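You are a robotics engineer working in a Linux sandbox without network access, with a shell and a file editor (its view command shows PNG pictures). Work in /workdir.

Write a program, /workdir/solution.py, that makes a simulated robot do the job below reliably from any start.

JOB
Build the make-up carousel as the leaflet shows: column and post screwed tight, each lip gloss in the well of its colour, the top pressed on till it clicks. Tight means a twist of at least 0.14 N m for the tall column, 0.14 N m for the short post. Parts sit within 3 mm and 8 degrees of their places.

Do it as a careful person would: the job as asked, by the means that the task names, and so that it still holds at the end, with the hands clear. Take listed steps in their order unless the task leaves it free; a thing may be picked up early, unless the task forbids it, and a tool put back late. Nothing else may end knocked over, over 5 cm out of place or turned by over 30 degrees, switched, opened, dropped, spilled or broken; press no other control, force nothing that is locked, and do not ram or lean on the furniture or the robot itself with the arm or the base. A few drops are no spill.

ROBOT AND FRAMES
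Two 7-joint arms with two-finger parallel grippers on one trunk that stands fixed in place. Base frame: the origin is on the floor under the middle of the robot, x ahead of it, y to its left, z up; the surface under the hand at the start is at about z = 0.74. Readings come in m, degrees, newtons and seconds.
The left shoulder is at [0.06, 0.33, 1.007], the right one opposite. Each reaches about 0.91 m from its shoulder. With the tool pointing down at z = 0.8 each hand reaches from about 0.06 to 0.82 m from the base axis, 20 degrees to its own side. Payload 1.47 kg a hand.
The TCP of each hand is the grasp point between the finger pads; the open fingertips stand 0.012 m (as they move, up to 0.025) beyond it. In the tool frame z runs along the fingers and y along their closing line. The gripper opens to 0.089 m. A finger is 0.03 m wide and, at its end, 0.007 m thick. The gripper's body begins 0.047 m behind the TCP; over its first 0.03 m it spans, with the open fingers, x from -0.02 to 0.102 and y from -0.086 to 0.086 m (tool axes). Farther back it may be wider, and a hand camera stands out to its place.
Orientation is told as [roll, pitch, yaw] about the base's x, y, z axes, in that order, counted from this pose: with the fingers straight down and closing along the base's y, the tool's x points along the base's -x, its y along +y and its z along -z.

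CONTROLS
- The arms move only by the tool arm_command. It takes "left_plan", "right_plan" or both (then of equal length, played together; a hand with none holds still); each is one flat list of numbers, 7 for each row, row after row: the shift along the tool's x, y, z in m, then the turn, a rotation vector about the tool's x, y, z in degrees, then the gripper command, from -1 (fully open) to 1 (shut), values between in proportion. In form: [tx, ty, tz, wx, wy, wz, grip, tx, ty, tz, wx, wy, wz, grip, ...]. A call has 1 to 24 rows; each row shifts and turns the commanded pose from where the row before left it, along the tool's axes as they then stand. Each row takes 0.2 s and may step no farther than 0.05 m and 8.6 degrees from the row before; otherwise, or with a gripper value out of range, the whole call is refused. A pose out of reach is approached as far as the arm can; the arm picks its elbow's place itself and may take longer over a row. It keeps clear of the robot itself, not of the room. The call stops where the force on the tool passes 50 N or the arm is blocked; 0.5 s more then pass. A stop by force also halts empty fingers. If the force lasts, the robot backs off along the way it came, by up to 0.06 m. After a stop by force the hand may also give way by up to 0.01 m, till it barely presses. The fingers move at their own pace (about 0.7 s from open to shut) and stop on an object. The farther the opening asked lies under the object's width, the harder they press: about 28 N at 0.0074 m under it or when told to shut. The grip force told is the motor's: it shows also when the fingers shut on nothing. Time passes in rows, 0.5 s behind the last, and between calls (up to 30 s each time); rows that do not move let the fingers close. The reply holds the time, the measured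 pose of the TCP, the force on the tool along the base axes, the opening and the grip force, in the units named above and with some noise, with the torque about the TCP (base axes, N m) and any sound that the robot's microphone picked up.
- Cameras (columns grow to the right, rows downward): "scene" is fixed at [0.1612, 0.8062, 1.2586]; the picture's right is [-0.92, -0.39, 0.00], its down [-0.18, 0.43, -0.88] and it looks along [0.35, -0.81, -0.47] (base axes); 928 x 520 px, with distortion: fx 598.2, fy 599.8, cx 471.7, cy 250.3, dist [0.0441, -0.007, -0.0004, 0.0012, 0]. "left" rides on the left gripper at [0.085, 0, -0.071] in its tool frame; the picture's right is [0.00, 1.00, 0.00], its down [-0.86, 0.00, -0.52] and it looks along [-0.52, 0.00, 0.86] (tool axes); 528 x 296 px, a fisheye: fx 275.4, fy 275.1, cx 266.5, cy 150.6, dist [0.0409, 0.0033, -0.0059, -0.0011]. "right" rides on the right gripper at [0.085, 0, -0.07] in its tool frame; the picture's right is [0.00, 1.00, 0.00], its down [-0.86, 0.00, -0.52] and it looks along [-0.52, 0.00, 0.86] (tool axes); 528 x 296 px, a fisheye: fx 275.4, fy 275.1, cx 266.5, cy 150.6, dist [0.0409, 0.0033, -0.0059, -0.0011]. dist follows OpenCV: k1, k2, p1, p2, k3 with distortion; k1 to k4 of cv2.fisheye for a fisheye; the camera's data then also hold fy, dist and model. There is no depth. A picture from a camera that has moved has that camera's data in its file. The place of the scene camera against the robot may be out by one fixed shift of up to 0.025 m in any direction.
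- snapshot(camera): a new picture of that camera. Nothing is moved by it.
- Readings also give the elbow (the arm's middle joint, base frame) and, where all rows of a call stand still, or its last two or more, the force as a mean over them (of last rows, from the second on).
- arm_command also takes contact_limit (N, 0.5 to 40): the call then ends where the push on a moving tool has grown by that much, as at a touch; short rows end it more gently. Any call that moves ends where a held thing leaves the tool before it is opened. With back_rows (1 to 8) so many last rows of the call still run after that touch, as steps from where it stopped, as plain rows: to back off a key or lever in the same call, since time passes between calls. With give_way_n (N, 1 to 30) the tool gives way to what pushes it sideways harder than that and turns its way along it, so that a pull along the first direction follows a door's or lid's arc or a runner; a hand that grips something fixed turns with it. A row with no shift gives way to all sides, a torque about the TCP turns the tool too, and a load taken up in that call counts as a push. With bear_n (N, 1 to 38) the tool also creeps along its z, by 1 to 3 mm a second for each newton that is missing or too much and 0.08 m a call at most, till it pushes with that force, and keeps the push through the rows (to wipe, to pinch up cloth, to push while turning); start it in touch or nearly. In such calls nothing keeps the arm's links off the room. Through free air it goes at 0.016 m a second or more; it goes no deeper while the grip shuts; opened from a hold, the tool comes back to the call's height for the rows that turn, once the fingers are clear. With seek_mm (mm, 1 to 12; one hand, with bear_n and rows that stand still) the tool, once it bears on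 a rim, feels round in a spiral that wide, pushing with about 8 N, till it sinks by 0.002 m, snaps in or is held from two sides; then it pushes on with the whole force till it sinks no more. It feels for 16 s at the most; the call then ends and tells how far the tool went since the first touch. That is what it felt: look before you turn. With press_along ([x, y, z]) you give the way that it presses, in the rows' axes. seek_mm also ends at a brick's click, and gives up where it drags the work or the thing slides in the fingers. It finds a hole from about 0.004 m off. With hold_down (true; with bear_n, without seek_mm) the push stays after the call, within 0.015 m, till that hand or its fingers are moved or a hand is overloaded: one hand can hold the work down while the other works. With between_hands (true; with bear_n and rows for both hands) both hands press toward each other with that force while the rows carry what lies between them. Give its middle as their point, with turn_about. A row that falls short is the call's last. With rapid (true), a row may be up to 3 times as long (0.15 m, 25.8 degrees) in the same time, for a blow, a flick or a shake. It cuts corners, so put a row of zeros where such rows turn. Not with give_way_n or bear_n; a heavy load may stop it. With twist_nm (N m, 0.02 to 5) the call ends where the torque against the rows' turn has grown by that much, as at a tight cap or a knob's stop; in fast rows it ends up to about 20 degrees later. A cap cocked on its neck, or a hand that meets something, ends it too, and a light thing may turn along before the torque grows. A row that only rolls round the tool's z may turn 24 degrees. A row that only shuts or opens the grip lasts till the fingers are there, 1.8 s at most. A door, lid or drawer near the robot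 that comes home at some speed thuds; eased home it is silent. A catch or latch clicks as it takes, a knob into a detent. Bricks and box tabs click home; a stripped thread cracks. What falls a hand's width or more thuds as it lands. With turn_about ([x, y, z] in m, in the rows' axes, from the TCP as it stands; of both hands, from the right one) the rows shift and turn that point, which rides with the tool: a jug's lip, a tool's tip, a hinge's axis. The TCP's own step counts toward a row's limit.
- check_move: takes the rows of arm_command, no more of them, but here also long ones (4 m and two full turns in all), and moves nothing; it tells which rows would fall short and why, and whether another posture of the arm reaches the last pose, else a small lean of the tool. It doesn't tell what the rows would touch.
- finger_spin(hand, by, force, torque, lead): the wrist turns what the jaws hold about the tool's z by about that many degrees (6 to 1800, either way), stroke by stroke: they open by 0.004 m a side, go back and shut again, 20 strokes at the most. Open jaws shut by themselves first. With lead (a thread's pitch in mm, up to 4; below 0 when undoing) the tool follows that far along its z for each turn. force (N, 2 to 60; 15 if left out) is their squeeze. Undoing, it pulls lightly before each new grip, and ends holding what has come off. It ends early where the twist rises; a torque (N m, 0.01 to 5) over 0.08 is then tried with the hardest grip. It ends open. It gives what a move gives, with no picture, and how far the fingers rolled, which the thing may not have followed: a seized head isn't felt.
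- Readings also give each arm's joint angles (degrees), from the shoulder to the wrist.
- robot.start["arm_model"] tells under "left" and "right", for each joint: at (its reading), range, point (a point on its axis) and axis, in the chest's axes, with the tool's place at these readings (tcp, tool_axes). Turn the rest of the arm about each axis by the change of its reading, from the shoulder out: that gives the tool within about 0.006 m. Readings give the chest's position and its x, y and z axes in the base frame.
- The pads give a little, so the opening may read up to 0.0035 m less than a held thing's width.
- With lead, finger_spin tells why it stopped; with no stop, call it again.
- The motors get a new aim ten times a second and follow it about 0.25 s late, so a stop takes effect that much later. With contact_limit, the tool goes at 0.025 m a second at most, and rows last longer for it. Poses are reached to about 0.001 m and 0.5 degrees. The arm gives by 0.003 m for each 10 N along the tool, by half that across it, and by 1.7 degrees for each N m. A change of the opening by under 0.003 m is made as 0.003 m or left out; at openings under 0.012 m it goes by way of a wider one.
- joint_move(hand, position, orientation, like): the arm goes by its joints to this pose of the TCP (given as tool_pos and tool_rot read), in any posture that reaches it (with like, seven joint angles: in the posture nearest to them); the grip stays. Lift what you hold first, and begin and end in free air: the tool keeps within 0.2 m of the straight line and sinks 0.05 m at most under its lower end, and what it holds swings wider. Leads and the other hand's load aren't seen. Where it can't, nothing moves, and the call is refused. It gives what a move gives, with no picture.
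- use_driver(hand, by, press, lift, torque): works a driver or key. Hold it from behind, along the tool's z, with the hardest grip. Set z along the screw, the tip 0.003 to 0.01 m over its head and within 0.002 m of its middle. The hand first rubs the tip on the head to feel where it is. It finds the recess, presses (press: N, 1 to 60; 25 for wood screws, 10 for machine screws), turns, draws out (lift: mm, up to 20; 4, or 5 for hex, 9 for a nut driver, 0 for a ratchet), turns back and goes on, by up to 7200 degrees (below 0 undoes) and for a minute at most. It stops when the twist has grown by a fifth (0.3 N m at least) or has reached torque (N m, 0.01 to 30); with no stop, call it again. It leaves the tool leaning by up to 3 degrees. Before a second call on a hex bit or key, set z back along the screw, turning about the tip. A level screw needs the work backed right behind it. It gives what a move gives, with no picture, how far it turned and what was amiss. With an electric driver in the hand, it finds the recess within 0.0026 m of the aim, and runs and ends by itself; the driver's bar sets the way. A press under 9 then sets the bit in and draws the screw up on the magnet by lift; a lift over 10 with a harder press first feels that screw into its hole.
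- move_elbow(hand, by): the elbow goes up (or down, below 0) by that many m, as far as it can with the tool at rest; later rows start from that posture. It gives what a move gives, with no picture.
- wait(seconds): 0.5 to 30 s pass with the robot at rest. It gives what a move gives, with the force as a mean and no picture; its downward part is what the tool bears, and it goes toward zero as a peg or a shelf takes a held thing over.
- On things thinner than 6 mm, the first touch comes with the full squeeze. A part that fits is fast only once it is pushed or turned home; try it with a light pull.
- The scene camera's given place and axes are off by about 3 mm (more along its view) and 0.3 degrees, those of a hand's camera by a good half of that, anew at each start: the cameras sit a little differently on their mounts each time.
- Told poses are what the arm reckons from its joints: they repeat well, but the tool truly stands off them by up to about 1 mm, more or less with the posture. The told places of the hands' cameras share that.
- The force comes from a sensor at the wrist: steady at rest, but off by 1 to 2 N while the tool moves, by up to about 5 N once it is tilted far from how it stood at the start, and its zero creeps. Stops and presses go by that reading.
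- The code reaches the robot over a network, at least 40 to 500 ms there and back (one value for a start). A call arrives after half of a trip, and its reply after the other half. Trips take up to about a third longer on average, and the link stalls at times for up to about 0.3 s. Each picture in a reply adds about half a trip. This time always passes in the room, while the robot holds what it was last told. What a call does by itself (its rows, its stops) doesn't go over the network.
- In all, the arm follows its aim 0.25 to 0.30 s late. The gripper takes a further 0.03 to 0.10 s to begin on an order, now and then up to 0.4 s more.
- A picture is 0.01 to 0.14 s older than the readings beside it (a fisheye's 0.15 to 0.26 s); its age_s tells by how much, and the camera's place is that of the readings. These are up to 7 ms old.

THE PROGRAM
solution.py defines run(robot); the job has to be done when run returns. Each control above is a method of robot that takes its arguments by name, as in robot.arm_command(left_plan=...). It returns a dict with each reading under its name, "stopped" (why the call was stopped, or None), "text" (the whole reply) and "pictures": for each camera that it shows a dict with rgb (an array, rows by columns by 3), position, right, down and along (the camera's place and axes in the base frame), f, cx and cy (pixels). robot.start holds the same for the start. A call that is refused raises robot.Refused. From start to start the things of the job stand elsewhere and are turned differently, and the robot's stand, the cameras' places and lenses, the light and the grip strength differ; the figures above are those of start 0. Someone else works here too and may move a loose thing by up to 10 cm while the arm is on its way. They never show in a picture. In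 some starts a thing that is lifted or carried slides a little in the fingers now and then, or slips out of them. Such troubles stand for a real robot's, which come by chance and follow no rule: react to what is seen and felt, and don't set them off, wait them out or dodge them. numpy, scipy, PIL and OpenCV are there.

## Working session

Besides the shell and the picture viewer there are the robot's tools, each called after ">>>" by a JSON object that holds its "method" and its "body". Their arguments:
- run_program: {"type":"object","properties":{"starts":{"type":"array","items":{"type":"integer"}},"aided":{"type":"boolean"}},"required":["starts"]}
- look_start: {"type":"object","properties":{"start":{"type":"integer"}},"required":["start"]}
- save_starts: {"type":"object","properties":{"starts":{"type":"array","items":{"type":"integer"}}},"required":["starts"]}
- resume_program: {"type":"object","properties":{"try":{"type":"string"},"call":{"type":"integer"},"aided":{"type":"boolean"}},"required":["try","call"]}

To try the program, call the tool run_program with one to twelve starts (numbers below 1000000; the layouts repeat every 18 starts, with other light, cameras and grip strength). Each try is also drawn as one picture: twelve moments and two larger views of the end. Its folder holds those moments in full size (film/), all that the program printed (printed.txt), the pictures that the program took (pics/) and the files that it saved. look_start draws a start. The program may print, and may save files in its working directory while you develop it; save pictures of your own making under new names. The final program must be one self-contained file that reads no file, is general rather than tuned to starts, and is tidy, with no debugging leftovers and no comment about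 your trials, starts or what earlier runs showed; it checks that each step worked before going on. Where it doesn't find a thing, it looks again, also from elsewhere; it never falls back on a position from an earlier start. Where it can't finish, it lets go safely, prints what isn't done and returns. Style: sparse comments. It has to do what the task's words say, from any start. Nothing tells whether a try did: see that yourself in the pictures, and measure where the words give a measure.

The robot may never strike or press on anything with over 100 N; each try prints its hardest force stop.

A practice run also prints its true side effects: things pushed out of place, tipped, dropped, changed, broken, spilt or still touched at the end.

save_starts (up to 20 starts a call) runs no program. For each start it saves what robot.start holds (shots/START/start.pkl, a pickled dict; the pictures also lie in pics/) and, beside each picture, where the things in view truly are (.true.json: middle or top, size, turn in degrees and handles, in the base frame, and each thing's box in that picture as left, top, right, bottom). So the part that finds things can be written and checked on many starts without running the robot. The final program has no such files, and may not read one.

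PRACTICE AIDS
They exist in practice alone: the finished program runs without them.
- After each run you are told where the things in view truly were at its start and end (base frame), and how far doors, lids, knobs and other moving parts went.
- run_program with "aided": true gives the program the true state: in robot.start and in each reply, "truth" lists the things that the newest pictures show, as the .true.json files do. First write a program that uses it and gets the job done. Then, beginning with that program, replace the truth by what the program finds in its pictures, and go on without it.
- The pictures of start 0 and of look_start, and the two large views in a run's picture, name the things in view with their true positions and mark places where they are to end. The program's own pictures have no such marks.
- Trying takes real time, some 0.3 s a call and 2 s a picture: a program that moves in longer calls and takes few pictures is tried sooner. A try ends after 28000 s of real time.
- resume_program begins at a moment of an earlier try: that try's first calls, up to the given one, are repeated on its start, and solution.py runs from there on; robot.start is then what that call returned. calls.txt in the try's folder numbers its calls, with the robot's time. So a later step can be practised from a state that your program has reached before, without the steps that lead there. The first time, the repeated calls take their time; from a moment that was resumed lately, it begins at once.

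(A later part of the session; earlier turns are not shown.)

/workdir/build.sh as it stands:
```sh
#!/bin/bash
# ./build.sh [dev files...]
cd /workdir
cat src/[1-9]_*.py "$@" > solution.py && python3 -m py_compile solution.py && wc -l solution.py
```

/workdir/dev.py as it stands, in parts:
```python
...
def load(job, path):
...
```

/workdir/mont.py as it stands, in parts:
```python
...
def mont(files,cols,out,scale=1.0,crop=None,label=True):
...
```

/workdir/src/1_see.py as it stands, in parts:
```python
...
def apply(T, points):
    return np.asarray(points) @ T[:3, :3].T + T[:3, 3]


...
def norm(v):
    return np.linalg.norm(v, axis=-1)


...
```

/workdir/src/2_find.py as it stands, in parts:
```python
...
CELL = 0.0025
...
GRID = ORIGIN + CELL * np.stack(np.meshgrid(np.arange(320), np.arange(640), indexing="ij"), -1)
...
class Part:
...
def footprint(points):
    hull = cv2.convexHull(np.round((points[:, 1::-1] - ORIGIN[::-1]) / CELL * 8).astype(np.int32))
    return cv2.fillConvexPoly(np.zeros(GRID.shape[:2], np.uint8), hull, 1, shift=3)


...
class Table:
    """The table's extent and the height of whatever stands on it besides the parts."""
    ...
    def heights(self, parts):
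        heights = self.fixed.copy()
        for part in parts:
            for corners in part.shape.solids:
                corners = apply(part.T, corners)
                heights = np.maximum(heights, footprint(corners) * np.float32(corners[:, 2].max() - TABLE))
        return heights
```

```bash
cd /workdir && cat src/4_bench.py src/5_handle.py src/6_job.py dev.py; ls; ls runs
```

```text
# ---------------------------------------------------------------- looking and moving about

COUNTS = {"large deck": 1, "foot": 1, "small deck": 1, "column": 1, "top": 1, "pot": 4,
          **dict.fromkeys(GLOSSES, 1), "post": 1, "ring": 2, "divider": 4}
LOOKOUTS = {"left": ((.40, .08, 0), (.60, .04, -10), (.62, .34, 12), (.40, .36, 25)),
            "right": ((.40, -.42, -35), (.62, -.42, -22), (.62, -.16, 0), (.40, -.14, 0))}
SURE = 0.4
STRETCH = 0.632


def rise(poses, points, heights):
    """How far each pose would have to go up for the points to clear the heights."""
    poses = np.array(poses)
    points = points @ poses[:, :3, :3].transpose(0, 2, 1) + poses[:, None, :3, 3]
    return (heights[cells(points)] + TABLE - points[..., 2]).max(1)


class Bench:
    def __init__(self, robot):
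        self.robot, self.arms = robot, [Arm(robot, "left"), Arm(robot, "right")]
        self.parts, self.table, self.active, self.maps = [], None, None, {}

    def every(self, *kinds):
        return [part for part in self.parts if part.kind in kinds]

    def one(self, kind):
        return self.every(kind)[0]

    def heights(self, margin, *without):
        if self.table is None:
            return np.zeros(GRID.shape[:2])
        parts = [part for part in self.parts if part not in without + tuple(arm.held for arm in self.arms)]
        state = b"".join(part.T.tobytes() for part in parts)
        if self.maps.get(margin, [None])[0] != state:
            self.maps[margin] = state, cv2.dilate(self.table.heights(parts), disc(margin))
        return self.maps[margin][1]

    def update(self, part, T):
        """Gives a part a new pose and takes along what stands on it."""
        for other in self.parts:
            if other.on is part:
                self.update(other, T @ inv(part.T) @ other.T)
        part.T = T

    def route(self, arm, goal):
        """A way to the goal that keeps the hand and its load just clear of all things."""
        start, s = arm.aim, np.linspace(0, 1, 121)[:, None]
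        ends = [np.r_[T[:3, 3], arm.spin(T), tilt_of(T)] for T in (start, goal)]
        way = ends[0] * (1 - s) + ends[1] * s
        make = lambda row: changed(tool_at(*row[:4]), np.r_[0, 0, 0, row[4:]])
        points = hand_points(round(arm.opening, 3), 0.015)
        if arm.held:
            points = np.vstack([points, apply(arm.hold, arm.held.shape.points)])
        floor = way[:, 2] + rise([make(row) for row in way], points, self.heights(0.015)) + 0.015
        effort = lambda d: np.maximum(norm(d[..., :3]) / 0.04, (abs(d[..., 3]) + np.degrees(norm(d[..., 4:]))) / 8)
        way[:, 2] = np.maximum(way[:, 2], (floor - 0.025 * effort(ends[1] - ends[0]) * abs(s - s.T)).max(1))
        way = np.vstack([ends[0], way, ends[1]])
        spent = np.r_[0, np.cumsum(effort(np.diff(way, axis=0)) + 1e-9)]
        calls = int(spent[-1] / 19) + 1
        count = int(spent[-1] / calls) + 3
        pace = np.cumsum(np.tile(np.minimum(1, np.minimum(np.arange(count), np.arange(count)[::-1]) / 2 + 0.5), calls))
        way = np.array([np.interp(pace / pace[-1] * spent[-1], spent, column) for column in way.T]).T
        return [[make(row) for row in leg] for leg in np.split(way, calls)]

    def travel(self, arm, goal):
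        for other in self.arms:
            if other is not arm and norm((other.aim - self.parking(other))[:3, 3]) > 0.01:
                self.drive(other, self.parking(other))
        self.active = arm
        self.drive(arm, goal)

    @staticmethod
    def parking(arm):
        return tool_at(0.42, 0.66 * arm.side, 1.05, 110 * arm.side)

    def drive(self, arm, goal):
        for attempt in range(3):
            legs = self.route(arm, goal)
            if all(arm.play(leg, rest=2 * (leg is legs[-1])) for leg in legs):
                if norm(difference(arm.tool, goal) * [1, 1, 1, .1, .1, .1]) < 0.004:
                    return
                arm.aim = arm.tool
            elif "lost" in arm.stopped:
                break
            else:
                arm.line(moved(arm.aim, z=0.03))
                high = tool_at(0.53, 0.25 * arm.side, 1.1, 135 * arm.side)
                if all(arm.play(leg) for leg in self.route(arm, high)):
                    arm.swing(high)
        raise Trouble(f"the {arm.name} arm didn't get there ({arm.stopped})")

    def overview(self, shift=0.0):
        views = []
        for arm in self.arms:
            for x, y, yaw in LOOKOUTS[arm.name]:
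                self.travel(arm, tool_at(x - shift, y + shift * arm.side, 0.98, yaw + 800 * shift * arm.side))
                views.append(arm.look())
            if arm.eye.table_colour is None:
                arm.eye.table_colour = np.median(np.vstack([view.table_pixels() for view in views[-4:]]), 0)
        return views

    def survey(self):
        for arm in self.arms:
            arm.line(moved(arm.aim, z=max(0, 1.05 - arm.aim[2, 3])))
            arm.swing(self.parking(arm))
        views = []
        for shift in (0.0, 0.05):
            views += self.overview(shift)
            found, missing = [], []
            for kind, count in COUNTS.items():
                seen = rack_guess(views) if kind == "divider" else detect(kind, views, found)
                seen = [part for part in seen[:count] if part.score > (SURE if shift == 0 else 0.8 * SURE)]
                found += seen
                missing += [kind] * (count - len(seen))
            if not missing:
                break
        self.parts, self.table = found, Table(views, found)
        return missing

    def unhidden(self, view, part):
        """The view without whatever may hide the part."""
        low = part.middle[2]
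        return view.without([other for other in self.parts if other is not part and other is not part.on
                             and apply(other.T, other.shape.corners)[:, 2].max() > low])

    def sight(self, view, part, span=0.012):
        """Measures a part anew and tells whether it stands about where it should."""
        view = self.unhidden(view, part)
        yaws = range(-12, 13, 4) if part.kind in GLOSSES + ("divider",) or not part.upright else (0,)
        seen = examine(part.kind, part.T, yaws, [view], span)
        trace("sight", view, seen.shape, seen.T, f"{part} {seen.score:.2f} {dif(part.T, seen.T)}")
        if seen.score > 0.8 * SURE:
            self.update(part, seen.T)
            part.shape, part.wells = seen.shape, seen.wells
        return seen.score > 0.8 * SURE

    def calibrate(self, arm, deck):
        """Finds the camera's true place on the hand by turning it over a deck."""
        for _ in range(3):
            poses = [tool_at(*deck.T[:2, 3], TABLE + 0.085, bearing(deck.middle - arm.shoulder) + arm.side * turn)
                     for turn in (50, 170, 290)]
            up = max(0, rise(poses, hand_points(0.089, 0.015), self.heights(0.015)).max() + 0.015)
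            views, seen = [], []
            for T in poses:
                self.travel(arm, moved(T, z=up))
                views.append(self.unhidden(arm.look(), deck))
                seen.append(examine(deck.kind, deck.T, (0,), views[-1:]))
            if all(part.score > 0.3 and norm(part.middle - seen[0].middle) < 0.012 for part in seen):
                deck.shape, deck.wells = seen[-1].shape, seen[-1].wells
                T = moved(seen[-1].T, *np.mean([part.middle for part in seen], 0) - seen[-1].middle)
                spots = [apply(inv(view.tool), part.middle - T[:3, 3] + view.tool[:3, 3])[:2] for view, part in zip(views, seen)]
                arm.eye.mount = arm.eye.mount @ pose(*-np.mean(spots, 0) @ (inv(views[0].tool) @ views[0].camera)[:2, :3])
                deck.T, share = fit(deck.shape, T, views, (3, 3, .3, .15, .15, 3), reaches=(5, 3, 2, 1.5, 1.5), eye=arm.eye)
                return share
            self.search(deck)


# ---------------------------------------------------------------- picking up and setting down

# The width between the jaws and the height of the fingertips over the part's base, in mm.
GRIPS = {"foot": (15, 28), "ring": (34, 1.2), "large deck": (28, 10), "small deck": (28, 10), "column": (24.5, 48),
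         "post": (24.5, 8), "divider": (3, 29), "pot": (40, 32), "top": (14, 19), **dict.fromkeys(GLOSSES, (18, 41))}
# How far the TCP stands to the camera's side of a part, which keeps the wrist off the column.
OFFSETS = {"divider": 10, "pot": 4}
LEANS = (0, 8, -8, 16, -16, 24, -24, 32, -32)
SLACK = 0.012
MARGINS = {0.0025: np.inf, 0.006: 1.5, 0.012: 0.5, 0.02: 0.2}


def grip_width(part):
    return GRIPS[part.kind][0] * MM


def grasp(part, lean):
    """The tool's pose in the frame of an upright part."""
    offset, tip = OFFSETS.get(part.kind, 0), GRIPS[part.kind][1]
    if part.kind == "ring":
        offset = -7 * np.sign(lean)
        tip += 8 * abs(np.sin(np.radians(lean)))
    T = tool_at(0, 0, 0, 0, lean)
    return moved(T, *UP * tip * MM - apply(T, [-offset * MM, 0, fingertip(grip_width(part))]))


def turns(part):
    return [pose(yaw=yaw) for yaw in range(0, 360, part.shape.period if part.kind in GLOSSES + ("divider",) else 15)]


class Handler(Bench):
    def costs(self, arm, poses, part):
        """How awkward it is for the hand to stand round the part in each pose."""
        stretch, roll = np.array([arm.wrist(moved(T, z=0.05)) for T in poses]).T
        cost = np.where(stretch > STRETCH, np.inf, 20 * np.maximum(0, stretch - 0.6))
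        cost += 0.06 * np.maximum(0, abs(roll - 180) - 150) + 0.0005 * abs(arm.side * roll - arm.spin(arm.aim))
        for margin, weight in MARGINS.items():
            points = hand_points(round(grip_width(part) + SLACK, 3), max(0.006, margin))
            left = np.flatnonzero(np.isfinite(cost))
            if len(left):
                cost[left] += np.where(rise([poses[i] for i in left], points, self.heights(margin, part)) > 0, weight, 0)
        return cost

    def plan(self, part, places):
        """The arm and the grasp that best serve to take the part to one of the places."""
        best = (np.inf, None, None)
        for lean, arm in itertools.product(LEANS, self.arms):
            cost = abs(lean) / 8 + 0.3 * (arm is not self.active)
            if cost < best[0]:
                grasps = [turn @ grasp(part, lean) for turn in turns(part)]
                picks = self.costs(arm, [part.T @ G for G in grasps], part)
                if picks.min() + cost < best[0]:
                    cost += picks.min() + self.costs(arm, [T @ G for T in places for G in grasps], part).min()
                    best = min(best, (cost, arm, grasps[picks.argmin()]), key=lambda choice: choice[0])
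        return best[1:]

    def over(self, arm, T, part):
        """The tool's pose raised till the open hand is clear of the part and of all round it."""
        clear = rise([T], hand_points(0.089, 0.012), self.heights(0.012))[0] + 0.012
        top = apply(part.T, part.shape.corners)[:, 2].max()
        return moved(T, z=max(clear, top + 0.04 - T[2, 3]))

    def approach(self, part, choose):
        """Brings the chosen hand over the part, looks at it closely and gives the arm and the tool's pose."""
        for _ in range(5):
            arm, G = choose()
            if arm is None:
                raise Trouble(f"no way to take the {part}")
            arm.grip, before = -1.0, part.T
            self.travel(arm, self.over(arm, part.T @ G, part))
            if not self.sight(arm.look(), part):
                self.search(part)
            elif norm(part.T[:3, 3] - before[:3, 3]) < 0.008:
                if part.shape.period == 90:
                    G = pose(yaw=90 * round(bearing(inv(part.T) @ before[:, 0]) / 90)) @ G
                return arm, part.T @ G
        raise Trouble(f"the {part} isn't where it was")

    def take(self, arm, part, T, width):
        """Goes down round the part, grips it and lifts it clear."""
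        above = moved(T, z=arm.aim[2, 3] - T[2, 3])
        arm.grip = jaws(width + SLACK)
        arm.line(above, rest=2)
        drift = (arm.aim - arm.tool)[:3, 3] * [1, 1, 0]
        if arm.line(moved(T, *drift), 0.005, contact_limit=5):
            arm.set_opening(0)
            if -0.0045 < arm.opening - width < 0.002:
                miss = difference(np.eye(4), inv(arm.tool) @ T) * [1, 0, 1, 0, 1, 0]
                arm.held, arm.hold = part, twist(miss) @ inv(T) @ part.T
                trace("took", None, None, None, f"{arm.name} {arm.opening:.4f} {arm.force} {vec(arm.hold)}")
                arm.line(moved(arm.aim, *0.02 * (part.T[:3, 2] if part.upright else UP)), 0.005)
                arm.line(moved(arm.aim, z=max(0, above[2, 3] - arm.aim[2, 3])), rest=2)
                return
            arm.set_opening(width + SLACK)
        arm.line(above)
        raise Trouble(f"no grip on the {part}")

    def pick(self, part, places):
        arm, T = self.approach(part, lambda: self.plan(part, places))
        self.take(arm, part, T, grip_width(part))
        self.check_hold(arm, arm.look())
        return arm

    def check_hold(self, arm, view):
        part = arm.held
        T, share = fit(part.shape, arm.tool @ arm.hold, [view], (2, 0.3, 0.3, 0.3, 3, 1), frame=arm.tool)
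        self.update(part, arm.tool @ arm.hold)
        trace("hold", view, part.shape, T, f"{part} {share:.2f} {dif(arm.hold, inv(arm.tool) @ T)} F{arm.force[2]}")

    def release(self, arm):
        part, width = arm.held, arm.opening
        self.update(part, arm.tool @ arm.hold)
        arm.set_opening(width + SLACK)
        arm.held = None
        top = apply(part.T, part.shape.corners)[:, 2].max()
        arm.line(moved(arm.aim, z=top + 0.04 - arm.aim[2, 3]), 0.01)

    def best_place(self, arm, places):
        """The held part's pose, at one of the places, that suits the hand best."""
        poses = [T @ turn for T in places for turn in turns(arm.held)]
        cost = self.costs(arm, [T @ inv(arm.hold) for T in poses], arm.held)
        return poses[cost.argmin()]

    def set_down(self, arm, T):
        part, goal = arm.held, T @ inv(arm.hold)
        self.travel(arm, moved(goal, z=0.015))
        arm.line(moved(goal, z=0.004), 0.005)
        arm.line(moved(goal, z=-0.004), 0.0012, contact_limit=3)
        trace("down", None, None, None, f"{arm.stopped} {dif(goal, arm.tool)} {arm.force}")
        self.release(arm)
        self.update(part, T)

    def gaps(self, part):
        """The distance of each cell from the part."""
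        return ndimage.distance_transform_edt(1 - footprint(apply(part.T, part.shape.corners))) * CELL

    def stretch_map(self, arm):
        return norm(GRID - arm.shoulder[:2])

    def shift(self, part, xy):
        place = moved(part.T, *xy - part.T[:2, 3])
        arm = self.pick(part, [place])
        self.set_down(arm, self.best_place(arm, [place]))


# ---------------------------------------------------------------- the job

SEARCH = [(0, 0), (0, 0), *ring_of(1.3, 6), *ring_of(2.6, 12)]


class Job(Handler):
    def insert(self, arm, goal, lead, entry):
        """Lowers the held part to its seat. It can first touch at the height lead; its close fit begins at entry."""
        home = goal[2, 3]
        arm.line(moved(goal, z=lead + 0.003), 0.005)
        if lead > entry and not arm.lower(home + entry + 0.002, 0.002, 4):
            trace("lead", None, None, None, f"{dif(goal, arm.tool)}")
            return False
        for x, y in SEARCH:
            arm.settle(moved(goal @ pose(x * MM, y * MM), z=entry + 0.002))
            pre = (inv(goal) @ arm.tool)[:2, 3] * 1e3
            arm.lower(home + entry - 0.005, 0.0007, 4)
            trace("try", None, None, None, f"{x:.1f} {y:.1f} pre{pre} at{(inv(goal) @ arm.tool)[:2, 3] * 1e3} z{dif(goal, arm.tool)[2]:.1f} F{arm.force} {'HIT' if arm.stopped else ''}")
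            if arm.tool[2, 3] < home + entry - 0.0035:
                arm.lower(home - 0.003, 0.002, 6)
                trace("home", None, None, None, f"{dif(goal, arm.tool)} F{arm.force} {'HIT' if arm.stopped else ''}")
                return abs(arm.tool[2, 3] - home) < 0.002
        return False


# ---- dev only
import re, pickle, os, sys, time
np.set_printoptions(precision=1, suppress=True, linewidth=200)
class Spy:
    def __init__(self, robot):
        self.r, self.n, self.start, self.Refused = robot, 0, dict(robot.start), robot.Refused
        if len(self.start.get('pictures', {})) < 3:
            self.start['pictures'] = {h: self.snapshot(camera=h)['pictures'][h] for h in ('left', 'right')}
    def __getattr__(self, name):
        f = getattr(self.r, name)
        def g(**k):
            self.n += 1
            o = f(**k)
            with open('log.txt', 'a') as fl:
                opt = {a: (len(b)//7 if 'plan' in a else b) for a, b in k.items()}
                h = k.get('hand', 'left' if 'left_plan' in k else 'right')
                extra = [l for l in o['text'].split('\n') if not re.match(r'(left|right)_|chest|time|(left|right) joints allow', l)]
                print(self.n, name, opt, *([o['time']] + [o[f'{h}_{x}'] for x in ('tool_pos', 'tool_rot', 'wrist_force', 'ft_torque', 'opening', 'joint angles')] + extra if 'time' in o and name != 'snapshot' else extra if name == 'check_move' else []), file=fl)
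            return o
        return g
def overlay(v, parts, name, k=2):
    im = np.clip(v.balanced(.1)*290, 0, 255).astype(np.uint8)[:, :, ::-1]; im = cv2.resize(im, None, fx=k, fy=k, interpolation=cv2.INTER_CUBIC)
    m = cv2.resize(v.clear, None, fx=k, fy=k, interpolation=0); im[cv2.morphologyEx(m, cv2.MORPH_GRADIENT, np.ones((2, 2), np.uint8)) > 0] = (255, 0, 0)
    for shape, T in parts:
        for x, y in (v.outline(shape, T)[1]+.5)*k-.5: cv2.circle(im, (int(x*8), int(y*8)), 4, (0, 255, 0), -1, cv2.LINE_AA, 3)
    cv2.imwrite(name+'.png', im)
def vec(T): return np.r_[T[:3, 3]*1e3, Rotation.from_matrix(T[:3, :3]).as_euler('xyz', degrees=True)]
def dif(a, b): d = difference(a, b); return np.r_[d[:3]*1e3, np.degrees(d[3:])]
def save(job, name):
    st = dict(parts=[{**vars(p), 'shape': None, 'on': job.parts.index(p.on) if p.on else None} for p in job.parts], table=vars(job.table),
              arms=[dict(eye=vars(a.eye), grip=a.grip, aim=a.aim, hold=a.hold, held=job.parts.index(a.held) if a.held else None) for a in job.arms])
    pickle.dump(st, open(f'state_{name}.pkl', 'wb')); print('SAVED', name, 'call +', job.robot.n)
def load(job, path):
    st = pickle.load(open('/workdir/runs/'+path, 'rb'))
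    job.parts = [Part(d['kind'], d['T']) for d in st['parts']]
    for p, d in zip(job.parts, st['parts']):
        vars(p).update(d); p.shape = small_deck(p.wells) if p.wells else SHAPES[p.kind]
        p.on = None if d['on'] is None else job.parts[d['on']]
    job.table = Table.__new__(Table); vars(job.table).update(st['table'])
    for a, d in zip(job.arms, st['arms']):
        vars(a.eye).update(d['eye']); a.grip, a.aim, a.hold = d['grip'], d['aim'], d['hold']
        a.held = None if d['held'] is None else job.parts[d['held']]
TRACE = [0]
def trace(tag, view, shape, T, text):
    TRACE[0] += 1
    if view is not None: overlay(view, [(shape, T)], f'o{TRACE[0]:03d}_{tag}')
    print(TRACE[0], tag, text)
def probe(b, arm, goal, z0, z1, offsets, limit=2, step=.0006):
    for dx, dy in offsets:
        g = goal @ pose(dx*MM, dy*MM)
        arm.line(moved(g, z=z0), .005); pre = (inv(goal) @ arm.tool)[:3, 3]*1e3
        ok = arm.line(moved(g, z=z1), step, contact_limit=limit)
        print((dx, dy), 'pre', pre[:2], 'IN ' if ok else 'HIT', (inv(goal) @ arm.tool)[:2, 3]*1e3, 'z%.1f' % dif(goal, arm.tool)[2], 'F', arm.force)
        arm.line(moved(arm.aim, z=z0-(arm.aim-goal)[2, 3]), .005)
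__pycache__
build.sh
col.py
dev.py
devcam.py
ed.py
m1.py
m2.py
meas.py
mont.py
pics
runs
shots
side.py
solution.py
src
start0
t_find.py
v
x.py
002_start0
003_start0
004_start0
005_start0
005_start1
005_start2
005_start3
005_start4
005_start5
005_start6
005_start7
005_start8
006_start0
007_start0
008_start0
009_start0
010_start0
011_start0
012_start0
013_start0
014_start0
015_start0
016_start0
017_start0
```

View /workdir/start0/pics/000_scene.png

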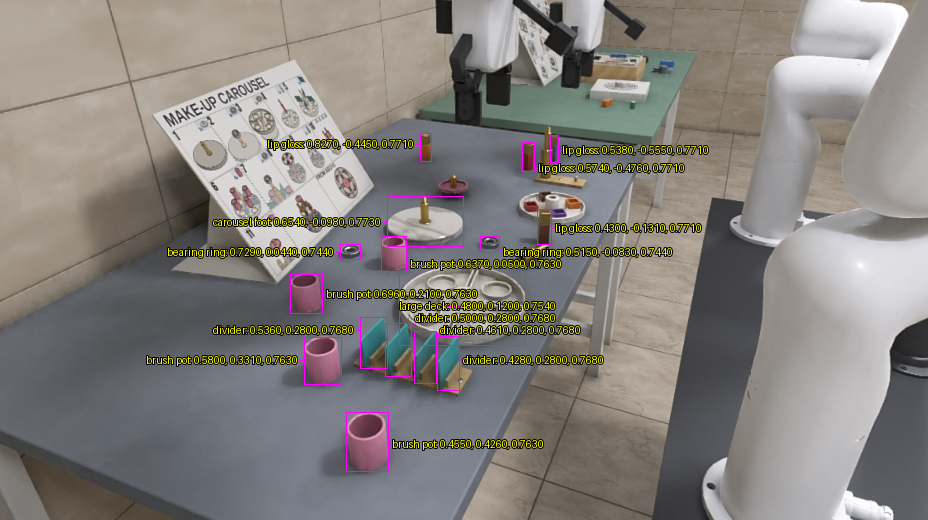

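```bash
cd /workdir && cat x.py && cat t_find.py && ./build.sh dev.py x.py && nproc && time python3 t_find.py 0 1 2 && ls runs/003_start0 runs/003_start0/pics | head -60
```

```text
def run(robot):
    b = Job(Spy(robot)); load(b, '012_start0/state_on.pkl')
    foot, deck, col = b.one('foot'), b.one('large deck'), b.one('column')
    arm = b.arms[1]; arm.aim = arm.tool; arm.grip = jaws(.038); arm.held = None
    col.T = foot.T @ pose(z=.054); col.on = foot
    arm.line(moved(arm.aim, z=.08)); b.drive(arm, b.parking(arm)); b.arms[0].swing(b.parking(b.arms[0]))
    for kind, R, a0, entry in (('divider', SLOT_R, 0, .010), ('pot', SEAT_R, 45, .008)):
        part = b.every(kind)[1]
        seats = lambda: [deck.T @ pose(yaw=a0+90*k) @ pose(R*MM, 0, .004) for k in range(4)]
        arm = b.pick(part, seats())
        rel = inv(deck.T) @ b.best_place(arm, seats())
        goal = lambda: deck.T @ rel @ inv(arm.hold)
        b.travel(arm, moved(goal(), z=.02))
        v = arm.look(); b.check_hold(arm, v); b.sight(v, deck)
        save(b, kind)
        for dx, dy in [(0,0),(0,.7),(0,-.7),(.7,0),(-.7,0),(0,1.4),(0,-1.4),(1.4,0),(-1.4,0),(0,0),(0,0)]:
            g = goal()
            arm.settle(moved(g @ pose(dx*MM, dy*MM), z=.016 if kind=='divider' else .011), .0003); pre = (inv(g) @ arm.tool)[:2, 3]*1e3
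            arm.lower(g[2,3]+entry-.005, .0007, 3.5)
            print((dx, dy), 'pre', pre, 'HIT' if arm.stopped else 'IN ', (inv(g) @ arm.tool)[:2, 3]*1e3, 'z%.1f' % dif(g, arm.tool)[2], 'F', arm.force, end=' ')
            arm.line(moved(arm.aim, z=.02-(arm.aim-g)[2, 3]), .005, rest=2)
            v = arm.look(); b.update(part, arm.tool @ arm.hold); T = deck.T; tr = globals()['trace']; globals()['trace'] = lambda *a: 0; b.sight(v, deck); globals()['trace'] = tr; print('deck', dif(T, deck.T)[[0,1,5]])
        b.check_hold(arm, arm.look())
        print(b.insert(arm, goal(), entry+.004, entry))
        b.release(arm); part.on = deck
    save(b, 'two')
import sys,json,glob,time,pickle
exec(open('src/1_see.py').read()+open('src/2_find.py').read())
def newEye():
    e=Eye.__new__(Eye);e.mount=np.eye(4);e.table_colour=None;return e
def loadview(f,eye,opening=.0888):
    d=json.load(open(f[:-4]+'.json'));d['rgb']=cv2.imread(f)[:,:,::-1]
    C=pose(*d['position']);C[:3,:3]=Rotation.from_matrix(np.array([d['right'],d['down'],d['along']]).T).as_matrix()
    M=pose(.085,0,-.0703);M[:3,:3]=np.array([[0,1,0],[-.8562,0,-.5166],[-.5166,0,.8562]]).T
    eye.tool=inv(M)
    return View(d,eye,opening)
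def loadsurvey(d,n=8):
    eyes={h:newEye() for h in('left','right')}
    vs=[loadview(f,eyes[f[:-4].split('_')[-1]]) for f in sorted(glob.glob(d+'/pics/*.png'))[3:3+n]]
    for e in eyes.values(): e.table_colour=np.median(np.vstack([v.table_pixels() for v in vs if v.eye is e]),0)
    return vs
def overlay(v,parts,k=2):
    im=np.clip(v.balanced(.1)*290,0,255).astype(np.uint8)[:,:,::-1];im=cv2.resize(im,None,fx=k,fy=k,interpolation=cv2.INTER_CUBIC)
    im[cv2.resize(v.clear,None,fx=k,fy=k,interpolation=0)==0,0]+=50
    for p in parts:
        for x,y in (v.outline(p.shape,p.T)[1]+.5)*k-.5: cv2.circle(im,(int(x*8),int(y*8)),4,(0,255,0),-1,cv2.LINE_AA,3)
    return im
if __name__=='__main__':
  maps=[]
  for i in map(int,sys.argv[1:]):
    t=time.time();vs=loadsurvey(f'runs/005_start{i}');known=[]
    tr={tuple(t['centre']):t for c in('scene','left','right') for t in json.load(open(f'shots/{i}/pics/000_{c}.true.json'))['things']}
    s=f'{i}: '
    for kind,n in [('large deck',1),('foot',1),('small deck',1),('column',1),('top',1),('pot',4),*[(c,1) for c in GLOSSES],('post',1),('ring',2),('divider',4)]:
        f=rack_guess(vs) if kind=='divider' else detect(kind,vs,known);known+=f[:n]
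        err=[min(norm(np.array(c[:2])-p.middle[:2]) for c in tr) for p in f[:n]] if kind not in('small deck','column','top','post') else [0]
        s+=f'{kind[:5]} {min([p.score for p in f[:n]]+[1]):.2f}/{f[n].score if len(f)>n else 0:.2f}'+(f' ERR{max(err)*1e3:.0f}' if max(err)>.004 else '')+(' MISSING' if len(f)<n else '')+'; '
    print(s,''.join(c[0] for c in known[2].wells),round(time.time()-t))
    tb=Table(vs,known);H=tb.heights(known)
    im=cv2.applyColorMap(np.uint8(np.clip(np.sqrt(H/.25),0,1)*255),cv2.COLORMAP_TURBO);im[tb.top==0]//=2;maps.append(im[::-1,::-1].copy())
    pickle.dump((tb.top,tb.fixed,[(p.kind,p.T) for p in known]),open(f'v/world{i}.pkl','wb'))
  from mont import mont
  mont(maps,3,'v/a.png');mont([overlay(v,known) for v in vs[1:7:4]],2,'v/b.png')
1164 solution.py
2
0: large 0.60/0.11; foot 0.68/0.00; small 0.56/0.00; colum 0.68/0.24; top 0.87/0.29; pot 0.83/0.00; red 0.65/0.00; orang 0.71/0.00; brown 0.62/0.10; purpl 0.68/0.00; post 0.64/0.29; ring 0.70/0.20; divid 0.85/0.00;  rpob 9
1: large 0.73/0.06; foot 0.75/0.00; small 0.58/0.00; colum 0.65/0.27; top 0.75/0.34; pot 0.92/0.00; red 0.61/0.00; orang 0.68/0.00; brown 0.72/0.10; purpl 0.62/0.00; post 0.77/0.37; ring 0.84/0.25; divid 0.87/0.00;  rpob 8
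2: large 0.54/0.08; foot 0.60/0.00; small 0.53/0.01; colum 0.73/0.22; top 0.83/0.45; pot 0.76/0.43; red 0.57/0.00; orang 0.67/0.00; brown 0.63/0.00; purpl 0.50/0.00 ERR4; post 0.80/0.29; ring 0.58/0.18; divid 0.81/0.00;  rpob 8
runs/003_start0:
calls.txt
film
film.png
pics
printed.txt
solution.py

runs/003_start0/pics:
000_left.json
000_left.png
000_right.json
000_right.png
000_scene.json
000_scene.png
003_left.json
003_left.png
006_left.json
006_left.png
012_left.json
012_left.png
015_left.json
015_left.png
017_left.json
017_left.png
025_left.json
025_left.png
028_left.json
028_left.png
030_left.json
030_left.png
038_left.json
038_left.png
041_left.json
041_left.png
050_right.json
050_right.png
053_right.json
053_right.png
055_right.json
055_right.png
063_right.json
063_right.png
066_right.json
066_right.png
073_right.json
073_right.png
076_right.json
076_right.png
078_right.json
078_right.png
086_right.json
086_right.png
088_right.json
088_right.png
091_right.json
091_right.png
099_right.json
099_right.png
101_right.json
real	0m25.555s
user	0m25.576s
sys	0m0.685s
```

```bash
cd /workdir && python3 -c "
from mont import mont
import glob
f=sorted(glob.glob('runs/003_start0/pics/*.png'))[3:]
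print(len(f),[x[-13:] for x in f])
mont(f,5,'v/a.png',.72)"; cat mont.py; ls v
```

```text
31 ['/003_left.png', '/006_left.png', '/012_left.png', '/015_left.png', '/017_left.png', '/025_left.png', '/028_left.png', '/030_left.png', '/038_left.png', '/041_left.png', '050_right.png', '053_right.png', '055_right.png', '063_right.png', '066_right.png', '073_right.png', '076_right.png', '078_right.png', '086_right.png', '088_right.png', '091_right.png', '099_right.png', '101_right.png', '104_right.png', '111_right.png', '113_right.png', '116_right.png', '123_right.png', '125_right.png', '131_right.png', '133_right.png']
import sys,cv2,numpy as np
def mont(files,cols,out,scale=1.0,crop=None,label=True):
    ims=[]
    for f in files:
        im=cv2.imread(f) if isinstance(f,str) else f
        if crop: im=im[crop[1]:crop[3],crop[0]:crop[2]]
        im=cv2.resize(im,None,fx=scale,fy=scale,interpolation=cv2.INTER_AREA if scale<1 else cv2.INTER_CUBIC)
        if label and isinstance(f,str): cv2.putText(im,f[-32:],(3,14),0,0.45,(0,255,255),1)
        ims.append(im)
    h=max(i.shape[0] for i in ims);w=max(i.shape[1] for i in ims)
    rows=(len(ims)+cols-1)//cols
    M=np.zeros((rows*h,cols*w,3),np.uint8)
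    for k,i in enumerate(ims): M[k//cols*h:k//cols*h+i.shape[0],k%cols*w:k%cols*w+i.shape[1]]=i
    cv2.imwrite(out,M)
a.png
b.png
c.png
d.png
world0.pkl
world1.pkl
world2.pkl
world3.pkl
world4.pkl
world5.pkl
world6.pkl
world7.pkl
world8.pkl
```

View /workdir/v/a.png

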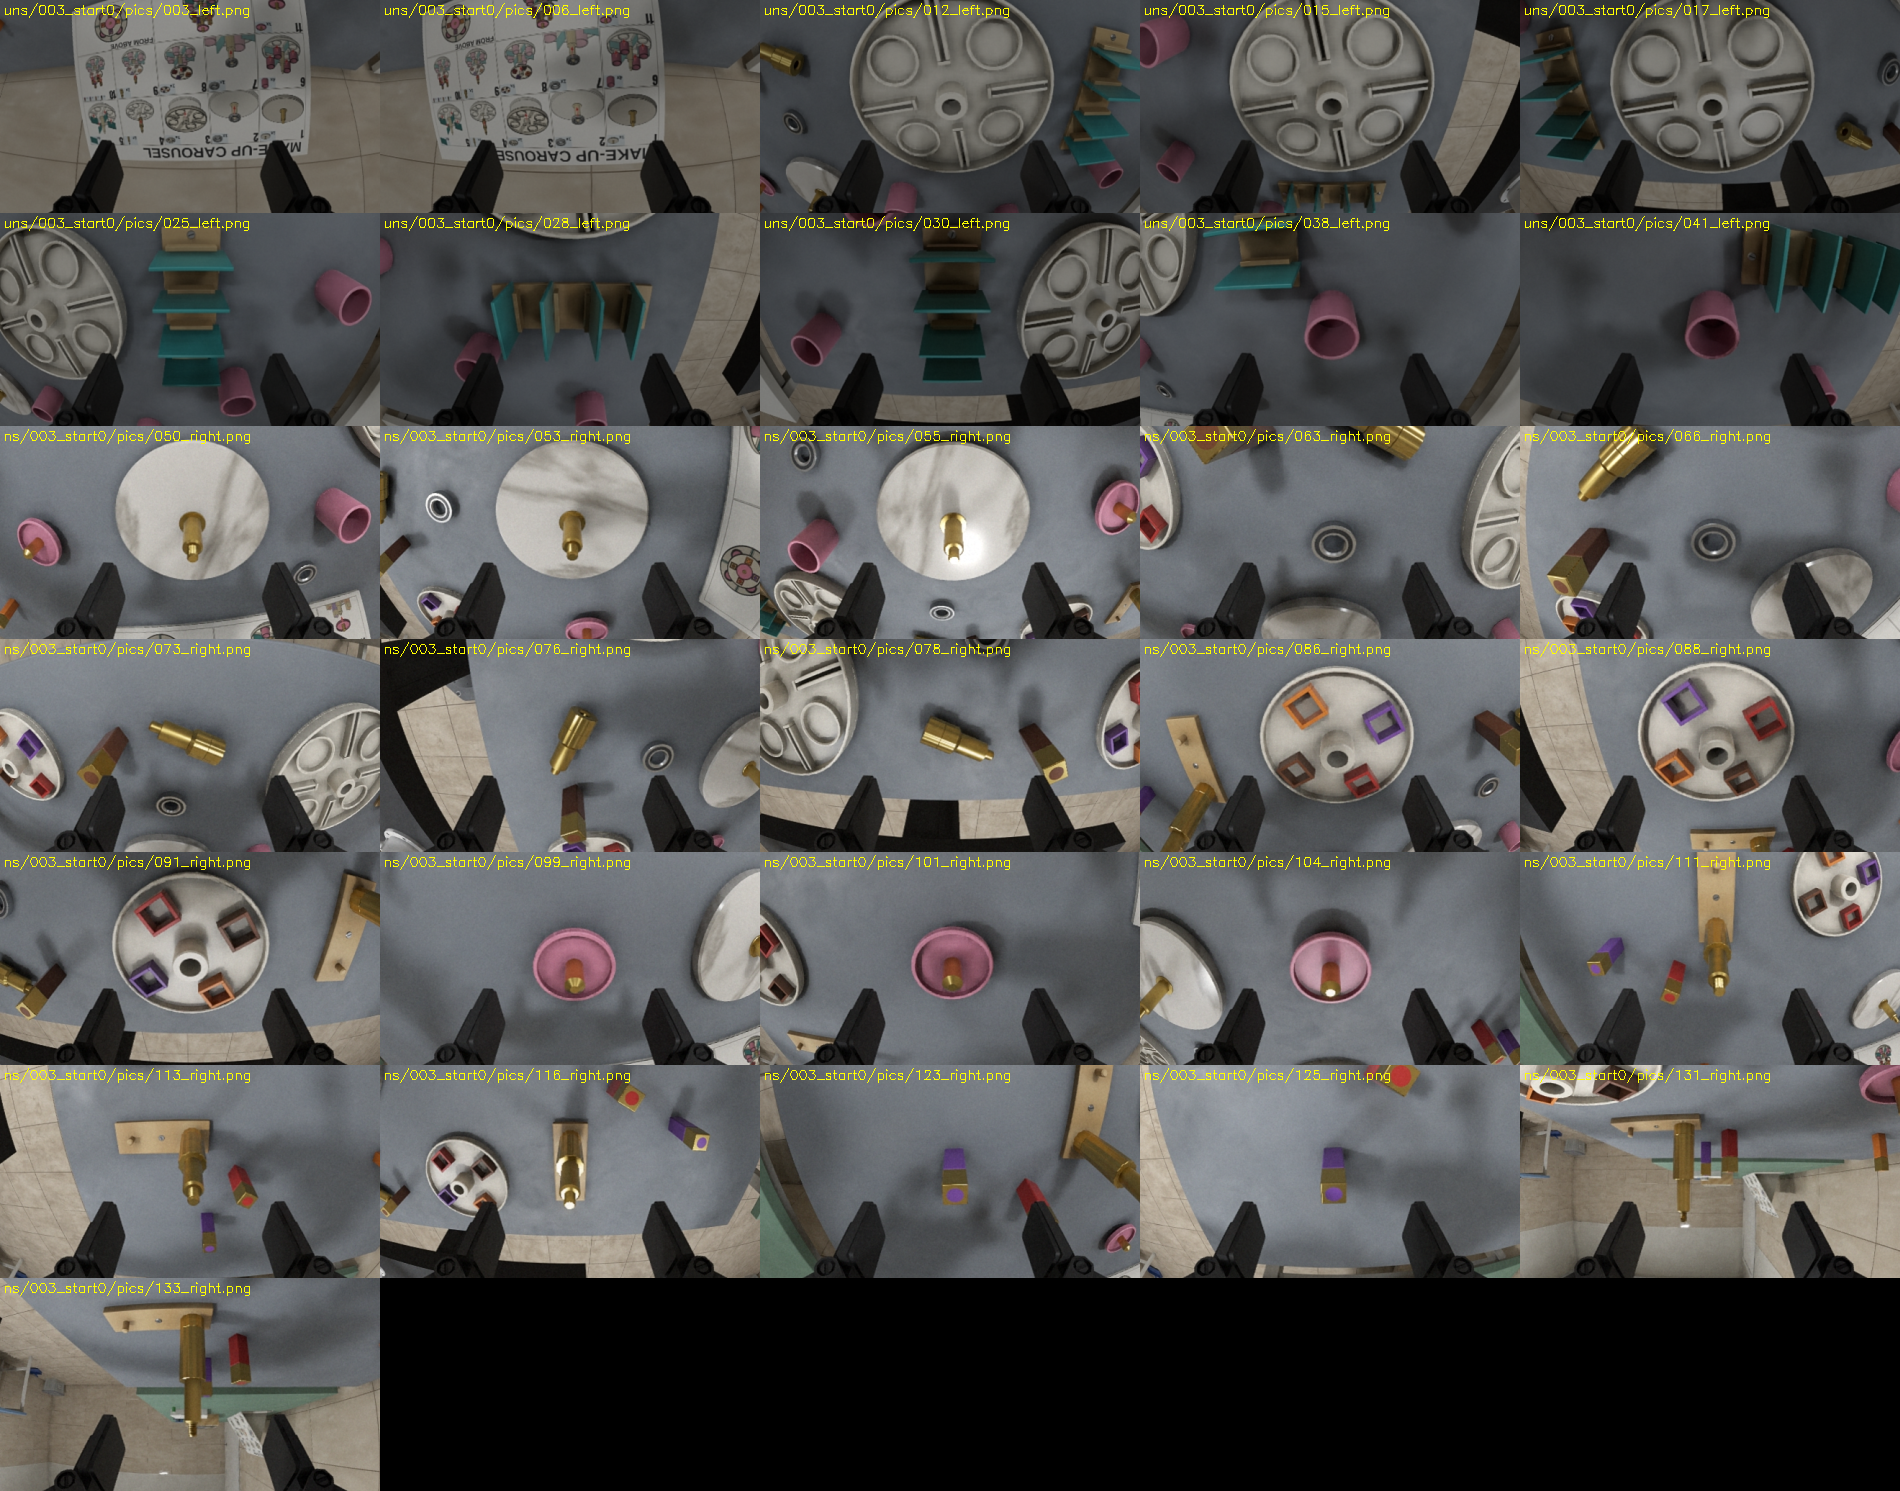

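```bash
cd /workdir && grep -h "finger_spin" runs/01[3-6]_start0/log.txt | cut -c1-900 | head -8; grep -h "contact_limit" runs/017_start0/log.txt | grep -i stop | tail -1 | cut -c1-700; cat runs/012_start0/printed.txt | tail -20; sed -n '/^def run/,$p' runs/012_start0/solution.py;  sed -n '/^def run/,$p' runs/011_start0/solution.py
```

```text
3 finger_spin {'hand': 'right', 'by': 360, 'force': 30, 'torque': 0.1, 'lead': 1.25} 406.5 [0.551, -0.0752, 0.8696] [0.7, 1.1, 131.1] [0.0, 0.1, 0.2] [-0.03, 0.01, 0.01] 0.038 [66.4, 29.2, -44.7, 104.0, 22.7, 56.9, 61.5] fingers rolled: 360.0 strokes: 3
4 finger_spin {'hand': 'right', 'by': 360, 'force': 30, 'torque': 0.1, 'lead': 1.25} 436.7 [0.5515, -0.0754, 0.868] [0.7, 1.0, 130.9] [0.2, 0.0, -0.2] [0.0, 0.06, 0.01] 0.0376 [50.0, 24.1, -25.2, 104.6, 10.9, 54.3, 69.4] fingers rolled: 360.0 strokes: 4
5 finger_spin {'hand': 'right', 'by': 360, 'force': 30, 'torque': 0.1, 'lead': 1.25} 467.1 [0.5512, -0.0752, 0.8667] [0.7, 1.1, 131.0] [0.2, -0.1, -0.2] [0.0, 0.03, 0.01] 0.0376 [41.4, 22.8, -15.3, 104.9, 5.8, 53.5, 72.8] fingers rolled: 360.0 strokes: 4
6 finger_spin {'hand': 'right', 'by': 360, 'force': 30, 'torque': 0.1, 'lead': 1.25} 503.7 [0.5506, -0.0753, 0.8649] [1.0, 1.2, 152.0] [0.0, 0.1, -0.2] [-0.02, 0.01, 0.0] 0.038 [33.6, 22.1, -6.3, 105.5, 1.0, 52.7, 55.2] fingers rolled: 314.0 strokes: 5 stopped: the twist at the wrist rose to the torque asked for
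[ 550.   -74.7  868.2 -179.6    0.7  131.2]
14 True [ 0.5  0.1 14.1 -0.1 -0.   0.1] [-0.1  0.1 -1.1] [-4. -2.  1.]
13 True [ 0.3  0.  12.6 -0.1 -0.   0.1] [-0.2 -0.1 -0.9] [ 0. -3.  1.]
12 True [ 0.4  0.1 12.5 -0.1 -0.   0.1] [-0.1 -0.1 -1. ] [ 1. -1.  1.]
11 True [ 0.5  0.1 11.  -0.1 -0.   0.1] [ 0.1  0.1 -1.1] [-3.  2.  1.]
10 True [ 0.5  0.2 10.8 -0.1 -0.   0.1] [-0.2  0.1 -1. ] [-3. -3.  1.]
9 True [ 0.3  0.1  9.7 -0.1 -0.   0.1] [-0.1 -0.1 -1. ] [ 1. -1.  1.]
8 True [ 0.4  0.2  7.9 -0.1 -0.1  0.1] [-0.1 -0.2 -0.3] [ 0. -2.  2.]
7 True [ 0.4  0.2  7.9 -0.1 -0.1  0.1] [ 0.1 -0.2  0.1] [-4.  1.  2.]
6 True [ 0.7 -0.3  6.2 -0.1 -0.1  0.1] [-0.1 -0.1 -0.8] [-3. -4.  2.]
5 True [ 0.8 -0.3  5.7 -0.1 -0.   0.1] [ 0.  -0.2 -0.7] [ 0. -1.  2.]
4 True [ 1.2 -1.3  3.1 -0.1 -0.   0. ] [ 1.2 -0.9 -1.7] [-3.  1.  1.]
3 True [ 1.2 -1.2  3.1 -0.1 -0.   0. ] [ 0.7 -2.5 -0.4] [-5.  7.  1.]
2 True [ 1.2 -1.2  3.1 -0.1 -0.   0. ] [-0.4 -2.9  1.6] [-8.  7.  2.]
1 True [ 1.3 -1.1  3.1 -0.1 -0.   0.1] [-1.  -3.1  3.2] [-12.   9.   3.]
1 hold column 0.59 [ 0.7 -0.  -0.   0.   0.3  0.1] F3.2
SAVED on call + 18
def run(robot):
    b = Job(Spy(robot)); load(b, '011_start0/state_col.pkl')
    foot, deck, col = b.one('foot'), b.one('large deck'), b.one('column')
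    arm = b.arms[1]
    goal = moved(arm.aim, *(deck.T@pose(z=.029) - arm.aim@arm.hold)[:3,3])
    print(vec(goal))
    arm.settle(moved(goal, z=.015))
    for z in range(14, 0, -1):
        ok = arm.line(moved(goal, z=z*MM), .0006, contact_limit=4)
        print(z, ok, dif(goal, arm.tool), arm.force, arm.torque*100)
        if not ok: break
    b.check_hold(arm, arm.look())
    save(b, 'on')
def run(robot):
    b = Job(Spy(robot)); load(b, '009_start0/state_ring.pkl')
    foot, deck, col = b.one('foot'), b.one('large deck'), b.one('column')
    seat = lambda: foot.T @ pose(z=.025)
    arm = b.pick(deck, [seat()])
    rel = inv(foot.T) @ b.best_place(arm, [seat()])
    goal = lambda: foot.T @ rel @ inv(arm.hold)
    b.travel(arm, moved(goal() @ pose(-.02, .16*arm.side), z=.06))
    v = arm.look(); b.check_hold(arm, v); b.sight(v, foot)
    b.travel(arm, moved(goal(), z=.055))
    print(b.insert(arm, goal(), .041, .0285))
    b.release(arm); deck.on = foot
    b.sight(arm.look(), deck)
    print(vec(deck.T), vec(foot.T))
    save(b, 'deck')
    seat = lambda: deck.T @ pose(z=.029)
    arm = b.pick(col, [seat()])
    rel = inv(deck.T) @ b.best_place(arm, [seat()])
    goal = lambda: deck.T @ rel @ inv(arm.hold)
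    b.travel(arm, moved(goal(), z=.03))
    v = arm.look(); b.check_hold(arm, v); b.sight(v, deck)
    save(b, 'col')
    probe(b, arm, goal(), .015, -.002, [(0,0),(0,1),(0,-1),(1,0),(-1,0),(0,2),(0,-2),(2,0),(-2,0)], 4, .001)
    b.check_hold(arm, arm.look())
```

```bash
cd /workdir && cat > t_site.py <<'EOF'
import pickle,sys
exec(open('src/1_see.py').read()+open('src/2_find.py').read())
maps=[]
for i in range(9):
    top,fixed,parts=pickle.load(open(f'v/world{i}.pkl','rb'))
    parts=[Part(k,T) for k,T in parts]
    gap=lambda m: ndimage.distance_transform_edt(1-m)*CELL
    reach=np.maximum(norm(GRID-[.06,.33]),norm(GRID-[.06,-.33]))
    ok=(gap(1-top)>.085)&(gap(np.uint8(fixed>0))>.11)&(reach<.66)
    cost=np.where(ok,20*np.maximum(0,reach-.6),np.inf)
    G={}
    for p in parts:
        if p.kind=='foot':continue
        g=gap(footprint(apply(p.T,p.shape.corners)));G[p]=g
        need={'large deck':.085,'pot':.11,'small deck':.11,'column':.11,'divider':.11}.get(p.kind,.12)
        cost+=(g<need)*{'large deck':3,'small deck':2,'column':99,'divider':99}.get(p.kind,1)
        G[p]=g<need
    k=np.unravel_index(cost.argmin(),cost.shape)
    print(i,GRID[k].round(3),round(cost[k],2),round(reach[k],3),[p.kind for p in G if G[p][k]])
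    tb=Table.__new__(Table);tb.fixed=fixed;H=tb.heights(parts)
    im=cv2.applyColorMap(np.uint8(np.clip(np.sqrt(H/.25),0,1)*255),cv2.COLORMAP_TURBO);im[top==0]//=2
    cv2.circle(im,(int(k[1]),int(k[0])),38,(255,255,255),1);maps.append(im[::-1,::-1][20:,50:-70].copy())
from mont import mont
mont(maps,3,'v/a.png')
EOF
python3 t_site.py
```

```text
0 [ 0.568 -0.062] 1.83 0.642 ['ring']
1 [0.555 0.007] 1.0 0.599 ['ring']
2 [ 0.528 -0.055] 0.11 0.606 []
3 [0.595 0.007] 1.65 0.633 ['ring']
4 [ 0.545 -0.023] 0.0 0.6 []
5 [ 0.46  -0.115] 0.0 0.598 []
6 [0.575 0.   ] 0.23 0.612 []
7 [ 0.462 -0.113] 0.0 0.598 []
8 [ 0.54  -0.062] 0.4 0.62 []
```

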